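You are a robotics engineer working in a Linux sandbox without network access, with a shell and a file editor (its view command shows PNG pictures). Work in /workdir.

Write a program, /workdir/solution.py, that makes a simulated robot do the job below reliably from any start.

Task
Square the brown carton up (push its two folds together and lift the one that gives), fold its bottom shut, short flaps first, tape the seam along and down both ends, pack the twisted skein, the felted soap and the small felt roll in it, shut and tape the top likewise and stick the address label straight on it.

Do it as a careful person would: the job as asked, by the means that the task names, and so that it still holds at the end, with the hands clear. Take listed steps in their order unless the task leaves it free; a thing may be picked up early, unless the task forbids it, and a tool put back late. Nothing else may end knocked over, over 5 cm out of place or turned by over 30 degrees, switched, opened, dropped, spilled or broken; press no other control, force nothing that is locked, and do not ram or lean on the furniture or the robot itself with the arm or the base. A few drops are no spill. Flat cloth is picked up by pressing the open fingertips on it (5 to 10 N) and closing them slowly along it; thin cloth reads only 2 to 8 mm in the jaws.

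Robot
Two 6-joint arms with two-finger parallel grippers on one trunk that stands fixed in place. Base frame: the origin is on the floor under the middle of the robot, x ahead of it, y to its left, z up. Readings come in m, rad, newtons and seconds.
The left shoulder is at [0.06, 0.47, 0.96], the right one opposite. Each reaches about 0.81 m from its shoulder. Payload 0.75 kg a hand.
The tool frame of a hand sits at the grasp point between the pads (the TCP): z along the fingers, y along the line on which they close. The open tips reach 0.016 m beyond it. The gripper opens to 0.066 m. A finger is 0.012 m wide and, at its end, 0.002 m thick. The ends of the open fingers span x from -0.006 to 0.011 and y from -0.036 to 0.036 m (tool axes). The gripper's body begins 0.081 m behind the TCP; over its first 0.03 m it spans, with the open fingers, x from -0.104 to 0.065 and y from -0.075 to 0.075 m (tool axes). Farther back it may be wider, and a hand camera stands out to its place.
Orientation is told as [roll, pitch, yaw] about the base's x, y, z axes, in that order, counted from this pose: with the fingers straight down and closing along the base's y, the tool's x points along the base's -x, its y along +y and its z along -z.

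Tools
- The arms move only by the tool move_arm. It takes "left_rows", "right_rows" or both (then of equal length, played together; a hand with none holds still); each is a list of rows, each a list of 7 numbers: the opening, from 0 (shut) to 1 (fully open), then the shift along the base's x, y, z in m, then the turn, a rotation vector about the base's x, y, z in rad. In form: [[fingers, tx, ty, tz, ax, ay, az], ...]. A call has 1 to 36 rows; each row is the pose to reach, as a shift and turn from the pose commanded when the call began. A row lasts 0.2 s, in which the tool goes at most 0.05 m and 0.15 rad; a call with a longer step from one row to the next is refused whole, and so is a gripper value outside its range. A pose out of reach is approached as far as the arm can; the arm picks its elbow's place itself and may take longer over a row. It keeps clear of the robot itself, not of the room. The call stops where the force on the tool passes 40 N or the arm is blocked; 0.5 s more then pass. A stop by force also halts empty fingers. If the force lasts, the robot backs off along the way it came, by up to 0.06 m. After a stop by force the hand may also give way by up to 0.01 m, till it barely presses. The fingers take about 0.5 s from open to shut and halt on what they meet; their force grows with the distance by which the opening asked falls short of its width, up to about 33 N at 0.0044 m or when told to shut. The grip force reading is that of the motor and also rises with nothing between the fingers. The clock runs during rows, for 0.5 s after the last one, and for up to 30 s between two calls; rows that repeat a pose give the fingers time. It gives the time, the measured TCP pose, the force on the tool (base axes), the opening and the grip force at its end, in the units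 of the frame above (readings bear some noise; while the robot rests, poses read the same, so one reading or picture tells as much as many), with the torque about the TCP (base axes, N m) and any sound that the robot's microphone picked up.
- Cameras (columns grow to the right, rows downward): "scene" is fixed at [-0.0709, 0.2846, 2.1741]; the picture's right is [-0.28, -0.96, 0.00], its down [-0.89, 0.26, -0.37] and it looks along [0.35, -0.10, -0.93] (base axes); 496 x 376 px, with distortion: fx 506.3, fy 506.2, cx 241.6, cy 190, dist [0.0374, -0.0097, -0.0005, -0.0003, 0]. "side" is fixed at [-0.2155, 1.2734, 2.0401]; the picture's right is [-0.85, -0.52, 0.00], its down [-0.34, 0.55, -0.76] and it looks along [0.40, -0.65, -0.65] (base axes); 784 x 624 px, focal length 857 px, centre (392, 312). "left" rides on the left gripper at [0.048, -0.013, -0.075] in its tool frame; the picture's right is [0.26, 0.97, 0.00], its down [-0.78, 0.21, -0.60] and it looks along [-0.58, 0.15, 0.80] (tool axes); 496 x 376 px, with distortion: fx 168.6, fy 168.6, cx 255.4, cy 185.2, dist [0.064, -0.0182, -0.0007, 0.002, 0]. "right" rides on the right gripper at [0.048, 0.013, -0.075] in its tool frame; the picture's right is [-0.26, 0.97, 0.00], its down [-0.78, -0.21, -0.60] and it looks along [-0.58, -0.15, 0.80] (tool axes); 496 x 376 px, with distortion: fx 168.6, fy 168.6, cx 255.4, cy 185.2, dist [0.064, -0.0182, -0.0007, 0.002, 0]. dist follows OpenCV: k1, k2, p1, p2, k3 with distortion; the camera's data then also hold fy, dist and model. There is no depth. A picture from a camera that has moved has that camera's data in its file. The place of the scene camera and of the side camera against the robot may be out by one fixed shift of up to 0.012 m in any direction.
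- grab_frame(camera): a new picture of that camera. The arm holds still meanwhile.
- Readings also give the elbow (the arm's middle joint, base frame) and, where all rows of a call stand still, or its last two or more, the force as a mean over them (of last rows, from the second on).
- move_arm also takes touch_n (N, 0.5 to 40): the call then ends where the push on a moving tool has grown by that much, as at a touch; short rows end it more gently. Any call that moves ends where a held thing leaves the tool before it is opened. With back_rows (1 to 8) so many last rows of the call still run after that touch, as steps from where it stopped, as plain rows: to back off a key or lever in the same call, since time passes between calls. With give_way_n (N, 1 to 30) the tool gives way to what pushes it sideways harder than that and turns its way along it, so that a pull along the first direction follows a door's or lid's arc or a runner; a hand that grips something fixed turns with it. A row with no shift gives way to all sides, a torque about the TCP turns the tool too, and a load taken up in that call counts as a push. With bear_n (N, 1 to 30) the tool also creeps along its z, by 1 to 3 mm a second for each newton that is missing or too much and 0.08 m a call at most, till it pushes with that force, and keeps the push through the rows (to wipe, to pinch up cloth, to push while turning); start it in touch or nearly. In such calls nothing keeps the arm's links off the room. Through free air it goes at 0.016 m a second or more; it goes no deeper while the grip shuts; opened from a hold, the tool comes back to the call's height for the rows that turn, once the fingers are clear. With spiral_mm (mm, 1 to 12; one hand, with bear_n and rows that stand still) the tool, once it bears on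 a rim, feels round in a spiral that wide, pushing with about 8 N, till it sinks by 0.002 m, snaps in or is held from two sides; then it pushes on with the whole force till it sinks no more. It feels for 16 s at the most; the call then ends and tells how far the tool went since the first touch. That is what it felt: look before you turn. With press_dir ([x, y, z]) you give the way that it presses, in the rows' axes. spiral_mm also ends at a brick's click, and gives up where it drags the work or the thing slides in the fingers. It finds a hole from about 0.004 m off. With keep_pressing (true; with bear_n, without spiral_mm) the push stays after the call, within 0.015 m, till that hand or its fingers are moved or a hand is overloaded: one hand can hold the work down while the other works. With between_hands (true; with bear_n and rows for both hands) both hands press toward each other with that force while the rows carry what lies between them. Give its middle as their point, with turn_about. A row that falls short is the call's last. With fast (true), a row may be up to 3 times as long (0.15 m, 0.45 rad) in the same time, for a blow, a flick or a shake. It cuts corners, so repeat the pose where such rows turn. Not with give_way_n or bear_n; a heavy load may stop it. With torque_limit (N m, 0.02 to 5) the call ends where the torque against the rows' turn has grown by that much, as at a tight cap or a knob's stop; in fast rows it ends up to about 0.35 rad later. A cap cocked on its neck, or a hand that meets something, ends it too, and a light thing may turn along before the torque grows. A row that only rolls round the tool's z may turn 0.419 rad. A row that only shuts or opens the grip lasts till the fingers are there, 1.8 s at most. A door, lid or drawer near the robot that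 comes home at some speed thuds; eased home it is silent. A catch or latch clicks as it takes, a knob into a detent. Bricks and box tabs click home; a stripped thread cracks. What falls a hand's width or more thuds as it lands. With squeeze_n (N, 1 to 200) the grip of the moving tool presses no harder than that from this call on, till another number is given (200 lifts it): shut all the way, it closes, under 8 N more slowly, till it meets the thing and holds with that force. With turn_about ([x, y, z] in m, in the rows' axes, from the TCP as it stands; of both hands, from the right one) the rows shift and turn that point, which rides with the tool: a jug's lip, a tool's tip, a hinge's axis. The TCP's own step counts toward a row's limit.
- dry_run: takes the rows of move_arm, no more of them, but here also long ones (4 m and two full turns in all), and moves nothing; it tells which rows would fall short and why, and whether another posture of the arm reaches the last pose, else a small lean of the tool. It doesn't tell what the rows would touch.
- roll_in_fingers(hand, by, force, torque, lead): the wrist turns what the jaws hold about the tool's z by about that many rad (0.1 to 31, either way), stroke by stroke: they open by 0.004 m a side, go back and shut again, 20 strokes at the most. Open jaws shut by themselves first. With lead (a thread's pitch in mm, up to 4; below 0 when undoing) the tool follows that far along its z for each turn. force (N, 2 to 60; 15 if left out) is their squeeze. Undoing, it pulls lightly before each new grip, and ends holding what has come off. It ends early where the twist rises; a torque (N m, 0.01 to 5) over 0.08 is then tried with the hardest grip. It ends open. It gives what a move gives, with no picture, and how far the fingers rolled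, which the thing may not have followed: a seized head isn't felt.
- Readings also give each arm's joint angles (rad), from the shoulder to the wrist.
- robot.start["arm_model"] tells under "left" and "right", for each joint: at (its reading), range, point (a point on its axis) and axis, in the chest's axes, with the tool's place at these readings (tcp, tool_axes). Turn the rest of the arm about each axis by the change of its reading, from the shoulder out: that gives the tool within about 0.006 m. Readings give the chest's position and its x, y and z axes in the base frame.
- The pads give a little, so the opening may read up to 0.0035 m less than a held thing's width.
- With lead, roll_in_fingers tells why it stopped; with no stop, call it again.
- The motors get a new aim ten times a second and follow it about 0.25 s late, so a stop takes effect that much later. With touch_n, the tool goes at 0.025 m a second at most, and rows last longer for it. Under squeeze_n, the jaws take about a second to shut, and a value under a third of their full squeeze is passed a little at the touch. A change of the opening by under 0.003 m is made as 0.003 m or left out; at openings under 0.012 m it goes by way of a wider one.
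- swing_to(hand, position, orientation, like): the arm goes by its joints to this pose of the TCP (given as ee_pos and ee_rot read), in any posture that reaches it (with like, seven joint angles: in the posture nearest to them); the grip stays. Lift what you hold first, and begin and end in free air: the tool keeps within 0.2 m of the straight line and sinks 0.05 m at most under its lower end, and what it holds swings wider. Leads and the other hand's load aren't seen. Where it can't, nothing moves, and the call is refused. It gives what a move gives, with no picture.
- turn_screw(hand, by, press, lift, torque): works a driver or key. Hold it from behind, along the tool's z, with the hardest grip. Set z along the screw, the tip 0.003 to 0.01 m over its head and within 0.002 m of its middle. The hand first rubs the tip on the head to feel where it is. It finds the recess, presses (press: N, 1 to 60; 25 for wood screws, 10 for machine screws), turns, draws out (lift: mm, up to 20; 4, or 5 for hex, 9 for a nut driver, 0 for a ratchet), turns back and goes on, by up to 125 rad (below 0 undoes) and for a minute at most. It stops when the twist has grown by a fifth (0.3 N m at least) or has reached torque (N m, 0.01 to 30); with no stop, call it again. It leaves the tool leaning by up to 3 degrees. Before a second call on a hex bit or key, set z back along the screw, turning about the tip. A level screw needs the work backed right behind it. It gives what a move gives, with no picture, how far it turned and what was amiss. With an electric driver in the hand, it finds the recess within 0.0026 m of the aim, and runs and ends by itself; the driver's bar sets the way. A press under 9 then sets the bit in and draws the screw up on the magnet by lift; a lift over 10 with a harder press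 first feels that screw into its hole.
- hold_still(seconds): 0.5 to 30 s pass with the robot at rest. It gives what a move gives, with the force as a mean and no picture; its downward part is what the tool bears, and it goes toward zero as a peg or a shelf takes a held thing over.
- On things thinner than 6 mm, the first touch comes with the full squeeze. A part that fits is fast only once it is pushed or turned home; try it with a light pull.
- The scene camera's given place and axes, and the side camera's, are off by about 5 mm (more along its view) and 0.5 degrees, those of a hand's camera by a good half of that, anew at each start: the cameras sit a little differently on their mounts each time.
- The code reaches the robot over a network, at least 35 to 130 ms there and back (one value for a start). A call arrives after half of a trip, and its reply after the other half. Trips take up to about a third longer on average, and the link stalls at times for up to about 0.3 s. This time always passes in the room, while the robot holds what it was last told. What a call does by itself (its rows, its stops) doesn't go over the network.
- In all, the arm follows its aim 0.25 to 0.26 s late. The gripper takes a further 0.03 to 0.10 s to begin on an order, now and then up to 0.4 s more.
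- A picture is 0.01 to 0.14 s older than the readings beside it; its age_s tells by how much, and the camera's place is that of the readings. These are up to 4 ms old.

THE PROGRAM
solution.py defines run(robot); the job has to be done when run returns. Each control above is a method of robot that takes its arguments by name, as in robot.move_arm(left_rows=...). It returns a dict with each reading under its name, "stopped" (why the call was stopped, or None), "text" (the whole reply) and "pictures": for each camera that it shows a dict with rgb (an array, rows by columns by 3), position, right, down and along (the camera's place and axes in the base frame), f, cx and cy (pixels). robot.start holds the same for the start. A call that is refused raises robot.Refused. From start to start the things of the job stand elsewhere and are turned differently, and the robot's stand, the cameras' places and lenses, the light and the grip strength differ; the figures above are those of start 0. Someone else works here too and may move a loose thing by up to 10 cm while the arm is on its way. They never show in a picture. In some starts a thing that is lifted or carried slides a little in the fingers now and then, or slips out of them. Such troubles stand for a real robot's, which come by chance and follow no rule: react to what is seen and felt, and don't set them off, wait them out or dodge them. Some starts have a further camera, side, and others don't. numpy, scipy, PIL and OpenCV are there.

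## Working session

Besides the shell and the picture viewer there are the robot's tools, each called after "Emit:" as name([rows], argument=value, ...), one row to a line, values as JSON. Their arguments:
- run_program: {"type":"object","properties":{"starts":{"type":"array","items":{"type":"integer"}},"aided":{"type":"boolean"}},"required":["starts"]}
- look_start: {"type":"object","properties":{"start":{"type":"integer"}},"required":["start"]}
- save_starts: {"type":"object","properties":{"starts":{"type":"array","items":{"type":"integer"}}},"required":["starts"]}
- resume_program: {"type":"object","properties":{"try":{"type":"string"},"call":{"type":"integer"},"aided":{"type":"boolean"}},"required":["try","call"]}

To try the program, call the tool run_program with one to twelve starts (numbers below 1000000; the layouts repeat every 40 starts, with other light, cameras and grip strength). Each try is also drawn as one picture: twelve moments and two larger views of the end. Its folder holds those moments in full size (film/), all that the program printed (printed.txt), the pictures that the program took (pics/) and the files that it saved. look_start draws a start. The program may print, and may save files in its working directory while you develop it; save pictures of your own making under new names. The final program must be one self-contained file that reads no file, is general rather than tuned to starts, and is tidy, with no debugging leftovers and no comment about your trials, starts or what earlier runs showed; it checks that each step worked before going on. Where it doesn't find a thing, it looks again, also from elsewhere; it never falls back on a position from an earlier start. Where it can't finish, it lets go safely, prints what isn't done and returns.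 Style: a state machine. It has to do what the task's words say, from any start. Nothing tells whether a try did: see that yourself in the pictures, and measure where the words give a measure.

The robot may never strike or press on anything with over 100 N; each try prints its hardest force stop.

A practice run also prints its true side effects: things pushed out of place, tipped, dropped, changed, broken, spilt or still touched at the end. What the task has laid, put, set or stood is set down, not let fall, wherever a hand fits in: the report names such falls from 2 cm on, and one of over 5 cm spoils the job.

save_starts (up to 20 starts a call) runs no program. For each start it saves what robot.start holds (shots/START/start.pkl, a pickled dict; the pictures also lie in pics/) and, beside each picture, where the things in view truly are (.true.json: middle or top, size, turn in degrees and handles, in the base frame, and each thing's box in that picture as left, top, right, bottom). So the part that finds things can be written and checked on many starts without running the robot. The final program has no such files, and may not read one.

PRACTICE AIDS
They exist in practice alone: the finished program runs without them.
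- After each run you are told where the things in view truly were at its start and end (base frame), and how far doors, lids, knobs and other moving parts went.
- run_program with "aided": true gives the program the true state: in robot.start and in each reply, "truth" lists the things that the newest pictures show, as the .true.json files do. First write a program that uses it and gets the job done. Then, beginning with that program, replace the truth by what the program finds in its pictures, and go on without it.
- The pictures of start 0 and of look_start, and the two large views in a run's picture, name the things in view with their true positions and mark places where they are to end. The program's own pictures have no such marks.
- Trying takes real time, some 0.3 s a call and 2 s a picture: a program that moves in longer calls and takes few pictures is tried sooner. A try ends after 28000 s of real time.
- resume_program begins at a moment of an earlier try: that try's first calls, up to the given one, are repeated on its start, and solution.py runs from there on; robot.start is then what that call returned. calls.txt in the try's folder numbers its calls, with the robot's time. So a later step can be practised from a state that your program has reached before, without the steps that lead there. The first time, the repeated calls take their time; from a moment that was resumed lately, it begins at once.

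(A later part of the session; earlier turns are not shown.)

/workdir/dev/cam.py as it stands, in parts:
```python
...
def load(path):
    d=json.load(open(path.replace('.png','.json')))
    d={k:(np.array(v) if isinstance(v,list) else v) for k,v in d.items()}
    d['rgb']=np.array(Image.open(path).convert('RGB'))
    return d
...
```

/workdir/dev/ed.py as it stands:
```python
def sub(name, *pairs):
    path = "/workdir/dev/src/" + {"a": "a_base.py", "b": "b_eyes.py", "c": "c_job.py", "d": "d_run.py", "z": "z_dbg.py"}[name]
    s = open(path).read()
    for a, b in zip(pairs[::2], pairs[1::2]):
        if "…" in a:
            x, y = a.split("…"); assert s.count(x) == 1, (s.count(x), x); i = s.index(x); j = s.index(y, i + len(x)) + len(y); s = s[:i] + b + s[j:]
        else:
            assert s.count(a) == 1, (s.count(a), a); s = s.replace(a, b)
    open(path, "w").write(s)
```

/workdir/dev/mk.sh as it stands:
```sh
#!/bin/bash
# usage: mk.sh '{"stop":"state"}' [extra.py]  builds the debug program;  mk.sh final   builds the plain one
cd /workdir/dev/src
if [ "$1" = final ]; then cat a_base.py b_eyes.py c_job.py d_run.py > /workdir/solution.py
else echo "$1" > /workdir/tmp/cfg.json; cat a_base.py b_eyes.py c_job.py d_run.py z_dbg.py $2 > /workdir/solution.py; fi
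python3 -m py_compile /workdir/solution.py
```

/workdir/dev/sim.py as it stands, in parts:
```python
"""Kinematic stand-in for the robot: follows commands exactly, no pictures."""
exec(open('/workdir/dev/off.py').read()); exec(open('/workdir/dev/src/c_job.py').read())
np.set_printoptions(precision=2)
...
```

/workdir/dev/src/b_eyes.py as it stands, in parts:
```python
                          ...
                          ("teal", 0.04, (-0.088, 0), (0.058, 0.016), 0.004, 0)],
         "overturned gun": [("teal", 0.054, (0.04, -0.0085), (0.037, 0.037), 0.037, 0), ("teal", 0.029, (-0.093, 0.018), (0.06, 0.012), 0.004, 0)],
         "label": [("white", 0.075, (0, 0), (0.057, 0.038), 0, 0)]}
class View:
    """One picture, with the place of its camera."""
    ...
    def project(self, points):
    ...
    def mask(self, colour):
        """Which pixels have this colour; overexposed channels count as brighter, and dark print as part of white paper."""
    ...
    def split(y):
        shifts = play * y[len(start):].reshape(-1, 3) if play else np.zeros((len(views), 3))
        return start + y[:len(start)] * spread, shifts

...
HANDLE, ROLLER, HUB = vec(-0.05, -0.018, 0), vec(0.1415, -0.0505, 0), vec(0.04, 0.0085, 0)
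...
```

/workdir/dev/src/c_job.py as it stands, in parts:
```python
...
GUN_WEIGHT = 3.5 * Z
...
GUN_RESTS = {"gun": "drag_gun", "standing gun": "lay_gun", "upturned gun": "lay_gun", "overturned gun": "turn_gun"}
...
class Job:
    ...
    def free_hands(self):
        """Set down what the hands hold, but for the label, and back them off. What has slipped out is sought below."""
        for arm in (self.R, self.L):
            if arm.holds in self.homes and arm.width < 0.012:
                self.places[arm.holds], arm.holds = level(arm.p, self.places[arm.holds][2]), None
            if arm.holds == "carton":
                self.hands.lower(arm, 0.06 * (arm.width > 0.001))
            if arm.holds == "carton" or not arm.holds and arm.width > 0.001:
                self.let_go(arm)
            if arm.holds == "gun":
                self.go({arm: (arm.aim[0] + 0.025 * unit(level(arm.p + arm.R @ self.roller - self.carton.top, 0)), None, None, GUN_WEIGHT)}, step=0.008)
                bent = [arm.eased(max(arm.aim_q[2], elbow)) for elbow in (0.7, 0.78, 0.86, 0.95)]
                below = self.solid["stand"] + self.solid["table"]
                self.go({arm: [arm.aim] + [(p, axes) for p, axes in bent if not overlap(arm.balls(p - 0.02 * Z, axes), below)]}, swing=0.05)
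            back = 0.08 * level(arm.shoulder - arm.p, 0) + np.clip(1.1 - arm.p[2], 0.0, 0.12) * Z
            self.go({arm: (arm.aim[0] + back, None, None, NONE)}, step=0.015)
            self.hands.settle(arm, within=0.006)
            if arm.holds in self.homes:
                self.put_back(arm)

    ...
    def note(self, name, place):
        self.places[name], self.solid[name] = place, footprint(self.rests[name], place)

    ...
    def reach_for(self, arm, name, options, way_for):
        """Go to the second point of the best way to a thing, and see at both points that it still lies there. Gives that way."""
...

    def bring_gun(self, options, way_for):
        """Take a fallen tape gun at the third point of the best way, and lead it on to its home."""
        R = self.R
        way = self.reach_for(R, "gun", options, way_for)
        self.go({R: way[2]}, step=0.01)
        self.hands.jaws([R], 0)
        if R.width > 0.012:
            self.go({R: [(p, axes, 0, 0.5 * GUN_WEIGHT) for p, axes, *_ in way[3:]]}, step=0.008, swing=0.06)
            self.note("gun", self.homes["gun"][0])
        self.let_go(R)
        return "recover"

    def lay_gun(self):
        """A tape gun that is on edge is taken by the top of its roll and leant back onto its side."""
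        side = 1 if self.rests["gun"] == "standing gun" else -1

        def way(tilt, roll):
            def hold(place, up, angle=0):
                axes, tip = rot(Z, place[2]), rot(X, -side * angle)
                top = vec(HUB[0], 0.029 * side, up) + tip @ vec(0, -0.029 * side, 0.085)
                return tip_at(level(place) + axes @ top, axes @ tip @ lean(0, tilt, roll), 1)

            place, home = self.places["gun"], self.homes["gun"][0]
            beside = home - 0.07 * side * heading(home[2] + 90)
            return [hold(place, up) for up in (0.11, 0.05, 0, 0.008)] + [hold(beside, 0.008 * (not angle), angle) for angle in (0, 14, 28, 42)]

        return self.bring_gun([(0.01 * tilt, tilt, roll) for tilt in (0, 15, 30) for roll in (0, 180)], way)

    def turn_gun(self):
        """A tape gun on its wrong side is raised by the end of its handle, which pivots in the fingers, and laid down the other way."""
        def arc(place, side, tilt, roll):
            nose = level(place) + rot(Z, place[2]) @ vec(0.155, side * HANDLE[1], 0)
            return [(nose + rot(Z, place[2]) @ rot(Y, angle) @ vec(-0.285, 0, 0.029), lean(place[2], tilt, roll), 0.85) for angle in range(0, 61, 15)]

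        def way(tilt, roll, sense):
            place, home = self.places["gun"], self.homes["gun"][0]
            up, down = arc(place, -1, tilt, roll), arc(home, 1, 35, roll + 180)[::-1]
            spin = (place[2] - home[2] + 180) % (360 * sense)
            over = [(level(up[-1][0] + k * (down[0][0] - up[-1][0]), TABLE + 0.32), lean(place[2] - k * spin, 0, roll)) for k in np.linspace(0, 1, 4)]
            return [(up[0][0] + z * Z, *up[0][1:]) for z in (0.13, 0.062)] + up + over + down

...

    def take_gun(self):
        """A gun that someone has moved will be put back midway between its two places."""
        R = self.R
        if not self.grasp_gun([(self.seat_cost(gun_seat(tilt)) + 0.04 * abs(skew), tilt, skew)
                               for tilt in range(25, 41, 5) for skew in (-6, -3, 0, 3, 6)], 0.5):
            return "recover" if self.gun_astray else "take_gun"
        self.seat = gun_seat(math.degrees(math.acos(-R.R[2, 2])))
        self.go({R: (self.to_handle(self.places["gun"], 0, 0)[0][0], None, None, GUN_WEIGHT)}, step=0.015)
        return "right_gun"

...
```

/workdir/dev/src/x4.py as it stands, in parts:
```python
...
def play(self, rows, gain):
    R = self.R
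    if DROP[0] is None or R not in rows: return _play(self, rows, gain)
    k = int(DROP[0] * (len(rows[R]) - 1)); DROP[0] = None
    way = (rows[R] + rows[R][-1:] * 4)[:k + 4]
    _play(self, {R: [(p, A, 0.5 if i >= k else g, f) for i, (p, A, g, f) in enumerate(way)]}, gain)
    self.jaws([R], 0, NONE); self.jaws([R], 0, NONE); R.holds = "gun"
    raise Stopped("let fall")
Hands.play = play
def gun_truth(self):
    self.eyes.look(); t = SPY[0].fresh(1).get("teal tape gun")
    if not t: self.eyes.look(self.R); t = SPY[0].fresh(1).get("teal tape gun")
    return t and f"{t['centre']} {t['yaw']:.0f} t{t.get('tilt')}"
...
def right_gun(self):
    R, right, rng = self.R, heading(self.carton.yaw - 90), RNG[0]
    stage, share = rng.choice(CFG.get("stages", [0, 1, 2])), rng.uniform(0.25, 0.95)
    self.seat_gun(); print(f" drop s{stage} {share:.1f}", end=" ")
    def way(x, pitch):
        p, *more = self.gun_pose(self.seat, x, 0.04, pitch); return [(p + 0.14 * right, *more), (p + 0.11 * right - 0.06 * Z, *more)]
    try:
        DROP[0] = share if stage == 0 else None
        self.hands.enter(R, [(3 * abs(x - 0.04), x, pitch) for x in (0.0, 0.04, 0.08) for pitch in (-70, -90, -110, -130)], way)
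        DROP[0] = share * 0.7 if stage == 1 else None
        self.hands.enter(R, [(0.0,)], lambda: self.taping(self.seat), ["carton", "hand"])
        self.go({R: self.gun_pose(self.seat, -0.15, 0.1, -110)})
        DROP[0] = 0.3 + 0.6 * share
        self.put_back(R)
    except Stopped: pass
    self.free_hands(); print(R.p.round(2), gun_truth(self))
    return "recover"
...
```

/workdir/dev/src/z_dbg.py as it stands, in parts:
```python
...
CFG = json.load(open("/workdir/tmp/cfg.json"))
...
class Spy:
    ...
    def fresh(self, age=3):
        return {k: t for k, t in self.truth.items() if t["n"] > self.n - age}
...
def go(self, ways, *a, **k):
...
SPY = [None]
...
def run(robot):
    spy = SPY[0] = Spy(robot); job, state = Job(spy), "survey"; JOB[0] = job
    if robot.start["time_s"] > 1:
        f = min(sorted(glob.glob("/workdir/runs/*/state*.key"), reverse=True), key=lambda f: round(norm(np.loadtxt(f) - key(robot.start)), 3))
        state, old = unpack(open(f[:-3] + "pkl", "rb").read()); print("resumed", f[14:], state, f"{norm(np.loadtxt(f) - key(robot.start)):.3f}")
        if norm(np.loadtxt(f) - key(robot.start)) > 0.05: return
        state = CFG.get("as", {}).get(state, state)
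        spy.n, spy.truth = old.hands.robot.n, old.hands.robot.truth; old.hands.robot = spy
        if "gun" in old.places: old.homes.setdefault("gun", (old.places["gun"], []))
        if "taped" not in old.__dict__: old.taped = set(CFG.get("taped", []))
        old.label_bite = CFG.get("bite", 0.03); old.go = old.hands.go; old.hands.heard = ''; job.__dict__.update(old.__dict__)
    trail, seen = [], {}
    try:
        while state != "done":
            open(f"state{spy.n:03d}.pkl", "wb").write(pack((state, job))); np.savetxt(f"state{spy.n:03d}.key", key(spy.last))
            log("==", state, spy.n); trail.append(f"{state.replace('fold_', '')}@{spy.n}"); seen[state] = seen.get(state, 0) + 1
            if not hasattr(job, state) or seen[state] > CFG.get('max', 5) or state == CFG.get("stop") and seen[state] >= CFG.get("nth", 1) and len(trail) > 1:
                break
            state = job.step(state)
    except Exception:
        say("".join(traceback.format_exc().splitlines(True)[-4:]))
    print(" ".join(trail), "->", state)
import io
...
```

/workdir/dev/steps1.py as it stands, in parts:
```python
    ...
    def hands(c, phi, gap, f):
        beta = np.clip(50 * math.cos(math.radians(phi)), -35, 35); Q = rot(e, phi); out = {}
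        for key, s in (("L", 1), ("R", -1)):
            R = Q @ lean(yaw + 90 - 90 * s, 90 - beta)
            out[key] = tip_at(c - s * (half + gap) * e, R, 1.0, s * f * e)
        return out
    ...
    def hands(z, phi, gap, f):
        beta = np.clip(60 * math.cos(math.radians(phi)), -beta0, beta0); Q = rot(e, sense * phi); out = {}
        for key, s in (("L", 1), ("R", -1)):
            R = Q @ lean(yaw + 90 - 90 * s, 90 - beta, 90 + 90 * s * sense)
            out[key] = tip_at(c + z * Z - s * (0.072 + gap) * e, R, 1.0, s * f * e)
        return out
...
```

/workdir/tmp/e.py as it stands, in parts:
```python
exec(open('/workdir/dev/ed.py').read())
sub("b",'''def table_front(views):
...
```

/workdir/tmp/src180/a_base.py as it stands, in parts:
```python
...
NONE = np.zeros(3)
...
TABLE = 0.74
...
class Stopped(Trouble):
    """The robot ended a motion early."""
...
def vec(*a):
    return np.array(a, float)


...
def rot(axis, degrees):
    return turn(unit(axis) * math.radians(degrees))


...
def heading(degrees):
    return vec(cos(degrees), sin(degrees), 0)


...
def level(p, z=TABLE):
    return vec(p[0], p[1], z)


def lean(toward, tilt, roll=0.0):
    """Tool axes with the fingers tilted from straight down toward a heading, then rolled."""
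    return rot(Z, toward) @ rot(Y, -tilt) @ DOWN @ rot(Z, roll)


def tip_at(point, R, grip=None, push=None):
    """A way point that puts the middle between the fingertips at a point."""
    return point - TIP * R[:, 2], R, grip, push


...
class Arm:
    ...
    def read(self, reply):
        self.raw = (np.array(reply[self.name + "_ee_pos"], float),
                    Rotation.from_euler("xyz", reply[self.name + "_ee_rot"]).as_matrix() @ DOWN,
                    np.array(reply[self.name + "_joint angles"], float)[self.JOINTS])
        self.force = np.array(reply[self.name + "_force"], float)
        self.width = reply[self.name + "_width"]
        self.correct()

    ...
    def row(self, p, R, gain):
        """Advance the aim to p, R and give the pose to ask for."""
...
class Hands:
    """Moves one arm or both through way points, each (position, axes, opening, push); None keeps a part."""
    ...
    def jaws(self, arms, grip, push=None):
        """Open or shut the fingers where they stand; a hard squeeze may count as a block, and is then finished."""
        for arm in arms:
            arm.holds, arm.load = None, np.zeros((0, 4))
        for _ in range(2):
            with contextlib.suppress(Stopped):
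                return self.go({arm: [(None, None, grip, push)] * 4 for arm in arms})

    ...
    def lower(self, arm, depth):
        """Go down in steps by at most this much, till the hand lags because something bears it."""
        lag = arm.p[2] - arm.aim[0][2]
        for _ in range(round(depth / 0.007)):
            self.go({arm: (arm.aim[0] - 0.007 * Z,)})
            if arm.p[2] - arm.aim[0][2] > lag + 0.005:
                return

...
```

```bash
cd /workdir; for r in 0 3 39; do ls runs/188_start$r/spot*.pkl | sed 's/.*spot//;s/.pkl//' | head -14 | tr '\n' ' '; echo; done; grep "spot\|==\|bring_gun\|jaws" runs/188_start3/log.txt | sed -n '/seek_gun 53/,/seek_gun 106/p' | cut -c1-130; python3 - <<'E'
import pickle,cv2,numpy as np,glob
T=[]
for r,ks in ((0,(3,4,5)),(3,(2,3,5)),(39,(3,4,5))):
    F=sorted(glob.glob(f'/workdir/runs/188_start{r}/spot*.pkl')); row=[]
    for k in ks:
        v,t,*_=pickle.load(open(F[k],'rb')); im=cv2.resize(v[-2 if len(v)>1 else 0][0][...,::-1],(372,282)); cv2.putText(im,F[k][-7:-4],(5,20),0,0.6,(0,255,255),2); row.append(im)
    v,t,*_=pickle.load(open(F[ks[0]+1],'rb')); row.append(cv2.resize(v[-1][0][20:232,130:410,::-1],(372,282)))
    T.append(np.hstack(row))
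cv2.imwrite('/workdir/tmp/a.png',np.vstack(T))
E
```

```text
035 037 055 058 061 064 072 075 078 081 090 093 096 099 
035 037 055 058 072 075 091 094 108 111 125 128 142 145 
034 036 057 061 064 067 075 078 081 087 090 093 096 104 
== seek_gun 53
  spot gun [ 0.39  -0.057 -7.437] 0.27 err [-32.  60.] -85
  spot standing gun [  0.428  -0.117 -98.135] 0.65 err [6. 0.] 4
  spot upturned gun [  0.425  -0.119 -98.031] 0.57 err [ 3. -2.] 4
  spot overturned gun [ 0.39  -0.061 22.603] 0.27 err [-32.  56.] -55
== lay_gun 55
  spot gun [  0.467  -0.067 150.752] 0.30 err [45. 50.] 73
  spot standing gun [   0.425   -0.114 -100.668] 0.67 err [3. 3.] 1
  spot upturned gun [   0.42    -0.116 -100.364] 0.64 err [-2.  1.] 2
  spot overturned gun [  0.466  -0.069 171.662] 0.30 err [44. 48.] -86
  spot standing gun [   0.418   -0.112 -100.039] 0.44 err [-4.  5.] 2
 [61 102s bring_gun:1895] r [ 0.421 -0.146  0.845] e[ 4  7 20] r2 F[-1 -1 24] w0.066
 [62 104s jaws:427] r [ 0.416 -0.14   0.842] e[-2 13 17] r2 F[-2  1 21] w0.0
 [63 106s jaws:427] r [ 0.419 -0.14   0.842] e[ 1 13 17] r3 F[-1  1 20] w0.0658
== recover 64
 [65 109s jaws:427] r [ 0.417 -0.153  0.881] e[-1  1 -4] r0 F[ 1  2 -4] w0.066
 [68 114s jaws:427] l [0.168 0.302 1.143] e[1 2 1] r1 F[ 1 -4  4] w0.066
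== seek_gun 70
  spot gun [  0.482  -0.077 137.139] 0.30 err [37. 42.] 55
  spot standing gun [  0.449  -0.117 -96.866] 0.71 err [4. 2.] 1
  spot upturned gun [  0.445  -0.118 -96.127] 0.66 err [0. 1.] 2
  spot overturned gun [  0.483  -0.076 160.391] 0.30 err [38. 43.] 78
== lay_gun 72
  spot gun [  0.486  -0.068 150.223] 0.28 err [41. 51.] 68
  spot standing gun [  0.447  -0.116 -97.367] 0.67 err [2. 3.] 1
  spot upturned gun [  0.443  -0.118 -96.648] 0.64 err [-2.  1.] 1
  spot overturned gun [  0.48   -0.039 155.098] 0.29 err [35. 80.] 73
  spot standing gun [  0.441  -0.114 -97.249] 0.46 err [-4.  5.] 1
 [78 124s bring_gun:1895] r [ 0.445 -0.149  0.845] e[ 3  7 20] r2 F[ 0  0 26] w0.066
 [79 126s jaws:427] r [ 0.441 -0.143  0.843] e[-2 12 18] r2 F[-2  2 24] w0.0
 [80 127s jaws:427] r [ 0.444 -0.144  0.843] e[0 0 0] r0 F[0 0 1] w0.0374
  ^ raised in jaws:427
 [81 128s jaws:427] r [ 0.444 -0.144  0.843] e[-1  0  0] r0 F[ 0  0 -1] w0.066
== recover 82
 [83 131s jaws:427] r [ 0.444 -0.144  0.904] e[1 0 1] r0 F[ 2  0 -3] w0.066
 [86 136s jaws:427] l [0.146 0.316 1.2  ] e[-1  0  0] r0 F[-2  0 -2] w0.066
== seek_gun 89
  spot gun [ 0.451 -0.086 37.579] 0.27 err [-27.  33.] -46
  spot standing gun [  0.482  -0.116 -93.627] 0.70 err [4. 3.] 2
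  spot upturned gun [  0.478  -0.117 -92.683] 0.64 err [0. 2.] 3
  spot overturned gun [ 0.446 -0.082 52.515] 0.27 err [-32.  37.] -31
== lay_gun 91
  spot gun [  0.436  -0.048 -22.324] 0.28 err [-42.  71.] 74
  spot standing gun [  0.481  -0.115 -94.33 ] 0.67 err [3. 4.] 2
  spot upturned gun [  0.476  -0.118 -93.915] 0.65 err [-2.  1.] 2
  spot overturned gun [ 0.437 -0.063 22.677] 0.28 err [-41.  56.] -61
  spot standing gun [  0.474  -0.114 -94.629] 0.47 err [-4.  5.] 1
 [97 147s bring_gun:1895] r [ 0.48  -0.148  0.845] e[ 2  7 20] r2 F[ 1  1 23] w0.066
 [98 149s jaws:427] r [ 0.475 -0.141  0.841] e[-3 13 16] r2 F[ 1  3 20] w0.0
 [99 151s jaws:427] r [ 0.477 -0.143  0.84 ] e[-1 11 15] r2 F[-6 -3 15] w0.0653
== recover 100
 [101 153s jaws:427] r [ 0.476 -0.154  0.882] e[-1  2 -3] r0 F[ 1  0 -4] w0.0655
 [104 158s jaws:427] l [0.132 0.318 1.259] e[ 1  3 -2] r0 F[ 1 -2  2] w0.066
== seek_gun 106
```

View /workdir/tmp/a.png

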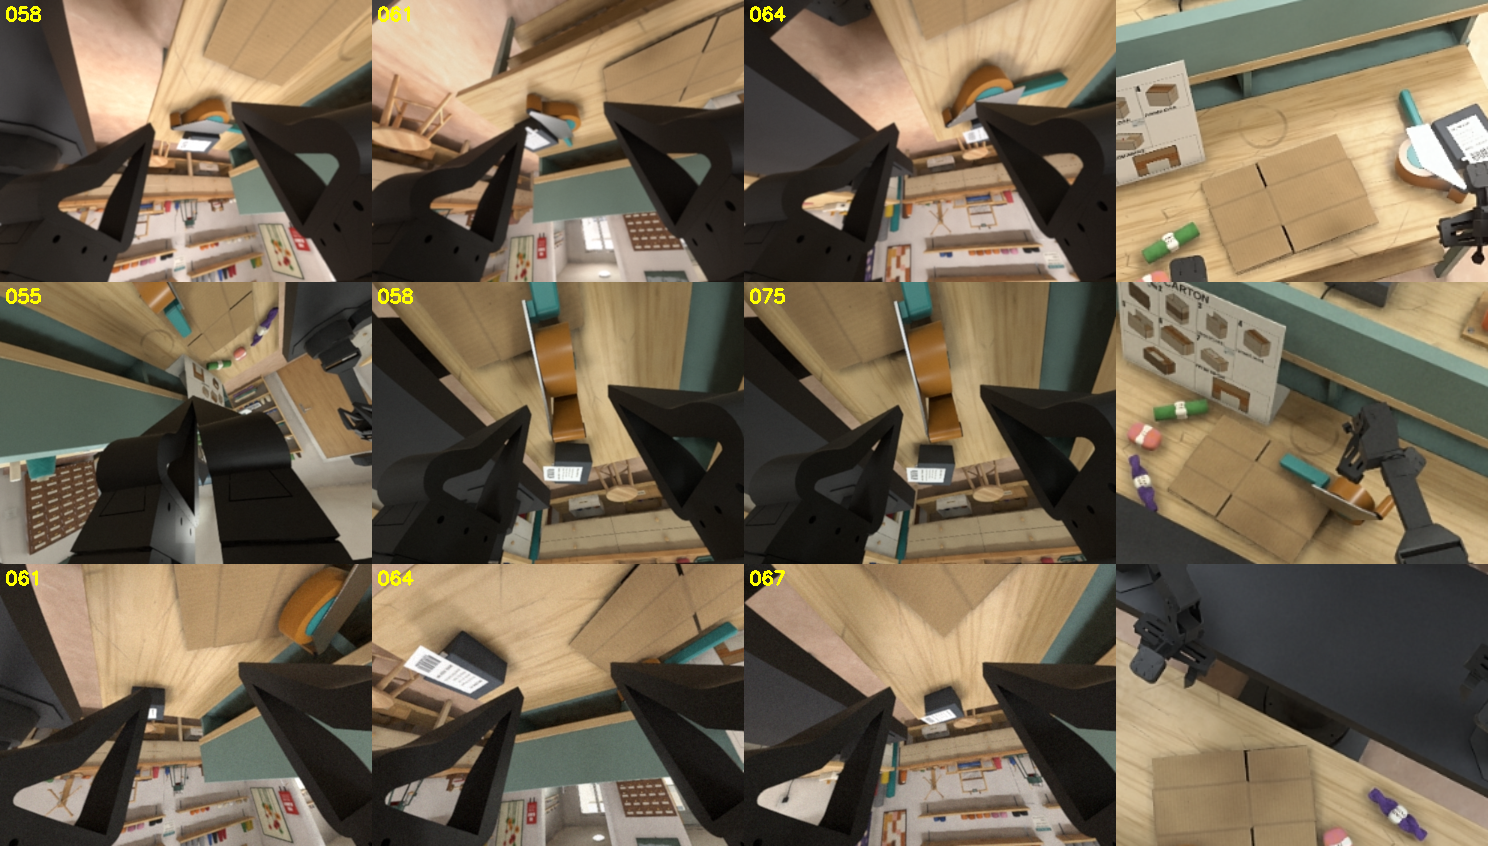

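```bash
cd /workdir; cat > dev/rest.py <<'E'
import sys,pickle,glob,os
exec(open('/workdir/dev/src/a_base.py').read()); exec(open('/workdir/dev/src/b_eyes.py').read())
np.set_printoptions(precision=3, suppress=True, linewidth=200)
def load(f):
    vs,T,*more=pickle.load(open(f,'rb')); out=[]
    for rgb,cam,pos,axes,K,dist,gain in vs:
        out.append(View(dict(rgb=rgb,position=pos,right=axes[:,0],down=axes[:,1],along=axes[:,2],f=K[0,0],fy=K[1,1],cx=K[0,2],cy=K[1,2],dist=dist),cam,None,gain))
    return out,T.get('teal tape gun'),more
def rect(v,t,z,mask=False):
    xs,ys=np.arange(-0.18,0.18,0.001),np.arange(0.09,-0.09,-0.001)
    g=np.stack(np.meshgrid(xs,ys,[z]),-1)[:,:,0]@rot(Z,t['yaw']).T+level(np.array(t['centre'])); px=v.project(g).astype(np.float32)
    src=v.rgb[...,::-1].copy()
    if mask: src=np.dstack([v.mask('teal')*255,v.robot*70,v.mask('orange')*255]).astype(np.uint8)
    im=cv2.remap(src,px[...,0],px[...,1],cv2.INTER_LINEAR)
    for x in range(30,360,50):
        for y in range(40,180,50): cv2.circle(im,(x,y),1,(255,0,255),-1)
    return im
E
python3 - <<'E'
exec(open('/workdir/dev/rest.py').read())
rows=[]
for f,k in (('188_start0/spot061',-1),('188_start3/spot%s'%sorted(glob.glob('runs/188_start3/spot*'))[-2][-7:-4],-1),('188_start3/spot%s'%sorted(glob.glob('runs/188_start3/spot*'))[-1][-7:-4],-2),('188_start39/spot078',-1)):
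    v,t,_=load(f'runs/{f}.pkl'); rows.append(np.vstack([rect(v[k],t,0.05),rect(v[k],t,0.05,True)]))
cv2.imwrite('tmp/a.png',np.hstack(rows))
E
```

```text
(no output)
```

View /workdir/tmp/a.png

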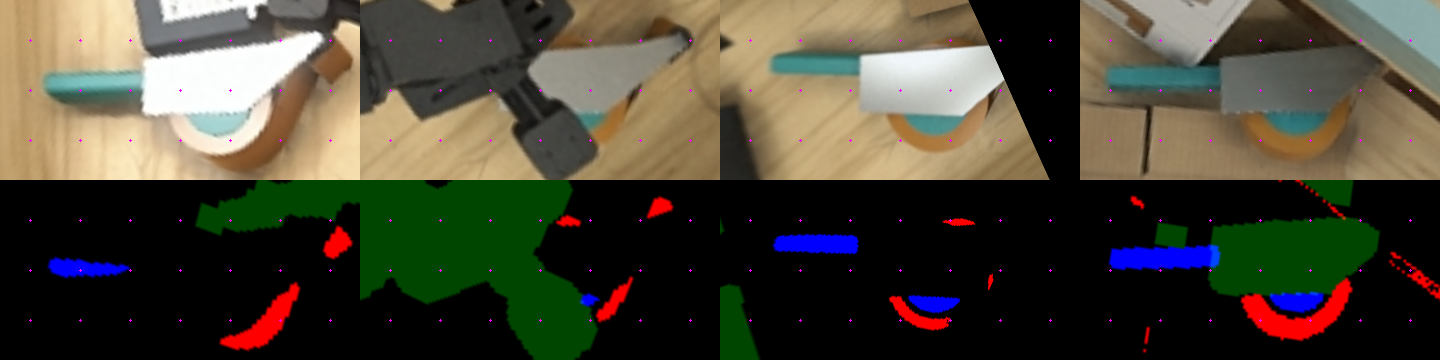

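```bash
cd /workdir; python3 - <<'E'
exec(open('/workdir/dev/ed.py').read())
sub("b",'''[("teal", 0.054, (0.04, -0.0085), (0.037, 0.037), 0.037, 0), ("teal", 0.029, (-0.093, 0.018), (0.06, 0.012), 0.004, 0)],''',
'''[("teal", 0.05, (0.04, -0.034), (0.028, 0.01), 0.01, 0), ("orange", 0.04, (0.04, -0.052), (0.035, 0.01), 0.01, 0),
                            ("teal", 0.03, (-0.096, 0.018), (0.057, 0.012), 0.004, 0)],''')
sub("c",'''            if arm.holds == "carton":
                self.hands.lower(arm, 0.06''','''            if not arm.holds and arm.p[2] > 1.08:
                continue
            if arm.holds == "carton":
                self.hands.lower(arm, 0.06''')
s=open('/workdir/dev/src/c_job.py').read()
a=s.index("    def bring_gun(self"); b=s.index("    def take_gun(self):")
s=s[:a]+'''    def bring_gun(self, options, way_for):
        """Take a fallen tape gun at the third point of the best way, lead it on to its home and draw the fingers out."""
        R = self.R
        way = self.reach_for(R, "gun", options, way_for)
        self.go({R: way[2]}, step=0.01)
        self.hands.jaws([R], 0)
        if R.width > 0.012:
            self.go({R: [(p, axes, 0, 0.5 * GUN_WEIGHT) for p, axes, *_ in way[3:]]}, step=0.008, swing=0.06)
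            self.note("gun", self.homes["gun"][0])
        self.hands.jaws([R], 0.85, NONE)
        self.go({R: (R.aim[0] - 0.04 * R.R[:, 2],)}, step=0.008)
        return "recover"

    def lay_gun(self):
        """A tape gun that is on edge is slid to beside its home and leant over onto its plate."""
        side = 1 if self.rests["gun"] == "standing gun" else -1

        def way(tilt, roll, off):
            def hold(place, up, angle=0):
                axes, tip = rot(Z, place[2]), rot(X, -side * angle)
                handle = vec(-0.085, 0.029 * side, up) + tip @ vec(0, -0.029 * side, 0.016 - 0.007 * side)
                return tip_at(level(place) + axes @ handle, axes @ tip @ lean(0, tilt, roll), 1)

            place, home = self.places["gun"], self.homes["gun"][0]
            beside = home - off * side * heading(home[2] + 90)
            return [hold(place, up) for up in (0.16, 0.09, 0, 0.008)] + [hold(beside, 0.008, angle) for angle in (0, 16, 32, 48)]

        return self.bring_gun([(0.01 * abs(tilt) + 10 * (0.06 - off), tilt, roll, off)
                               for tilt in (-15, 0, 15, 30) for roll in (0, 180) for off in (0.06, 0.03, 0)], way)

    def turn_gun(self):
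        """A tape gun on its wrong side is raised by the end of its handle, which pivots in the fingers, and laid down the other way."""
        def arc(place, side, tilt, roll):
            nose, last = level(place) + rot(Z, place[2]) @ vec(0.15, side * HANDLE[1], 0), max(tilt, 0)
            return [(nose + rot(Z, place[2]) @ rot(Y, angle) @ vec(-0.28, 0, 0.025), lean(place[2], slant, roll), 0.85)
                    for angle, slant in np.linspace((0, tilt), (90 - last, last), 6)]

        def way(tilt, roll, sense, back):
            place, home = self.places["gun"], self.homes["gun"][0]
            up, down = arc(place, -1, tilt, roll), arc(home - back * heading(home[2]), 1, 15, roll + 180)[::-1]
            spin = (place[2] - home[2] + 180) % (360 * sense)
            over = [(level(up[-1][0] + k * (down[0][0] - up[-1][0]), TABLE + 0.305), lean(place[2] - k * spin, 0, roll)) for k in (0.2, 0.5, 0.8)]
            return [(up[0][0] + z * Z, *up[0][1:]) for z in (0.13, 0.062)] + up + over + down

        return self.bring_gun([(0.01 * abs(tilt) + 10 * back, tilt, roll, sense, back)
                               for tilt in (-30, -15, 0, 15, 30) for roll in (0, 180) for sense in (1, -1) for back in (0, 0.05)], way)

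'''+s[b:]
open('/workdir/dev/src/c_job.py','w').write(s)
x=open('/workdir/dev/src/x4.py').read().replace("DROP[0] = 0.3 + 0.6 * share","DROP[0] = 0.72 + 0.25 * share")
x+='''
def true_rest(t):
    return "gun" if t.get("tilt", 0) < 45 else "overturned gun" if t["tilt"] > 135 else "standing gun" if t["handles"][0][2] - t["centre"][2] < -0.0205 else "upturned gun"
_spot2 = spot
def spot(name, views, *a, **k):
    p, score = _spot2(name, views, *a, **k); t = SPY[0].fresh(len(views) * 2).get("teal tape gun")
    if CFG.get("cheat") and name in GUN_RESTS and len(views) < 5 and t and true_rest(t) != "gun":
        return vec(*t["centre"][:2], t["yaw"]), float(name == true_rest(t))
    return p, score
_stop = Hands.jaws
'''
x=x.replace("    raise Stopped(\"let fall\")","    raise Stopped(\"let fall\")").replace('print(f" drop s{stage} {share:.1f}", end=" ")','print(f" s{stage}", end=" ")').replace("print(R.p.round(2), gun_truth(self))","print(gun_truth(self))")
open('/workdir/dev/src/x4.py','w').write(x)
sub("z",'''print(" ".join(trail), "->", state)''','''print(" ".join(t for t in trail if t.split("@")[0] not in CFG.get("hide", [])), "->", state)''')
E
dev/mk.sh '{"max":60,"lines":1,"drops":6,"cheat":1,"stages":[0,1,1,2],"hide":["recover","inspect","take_gun","right_gun","seek_gun"]}' x4.py
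```

```text
(no output)
```

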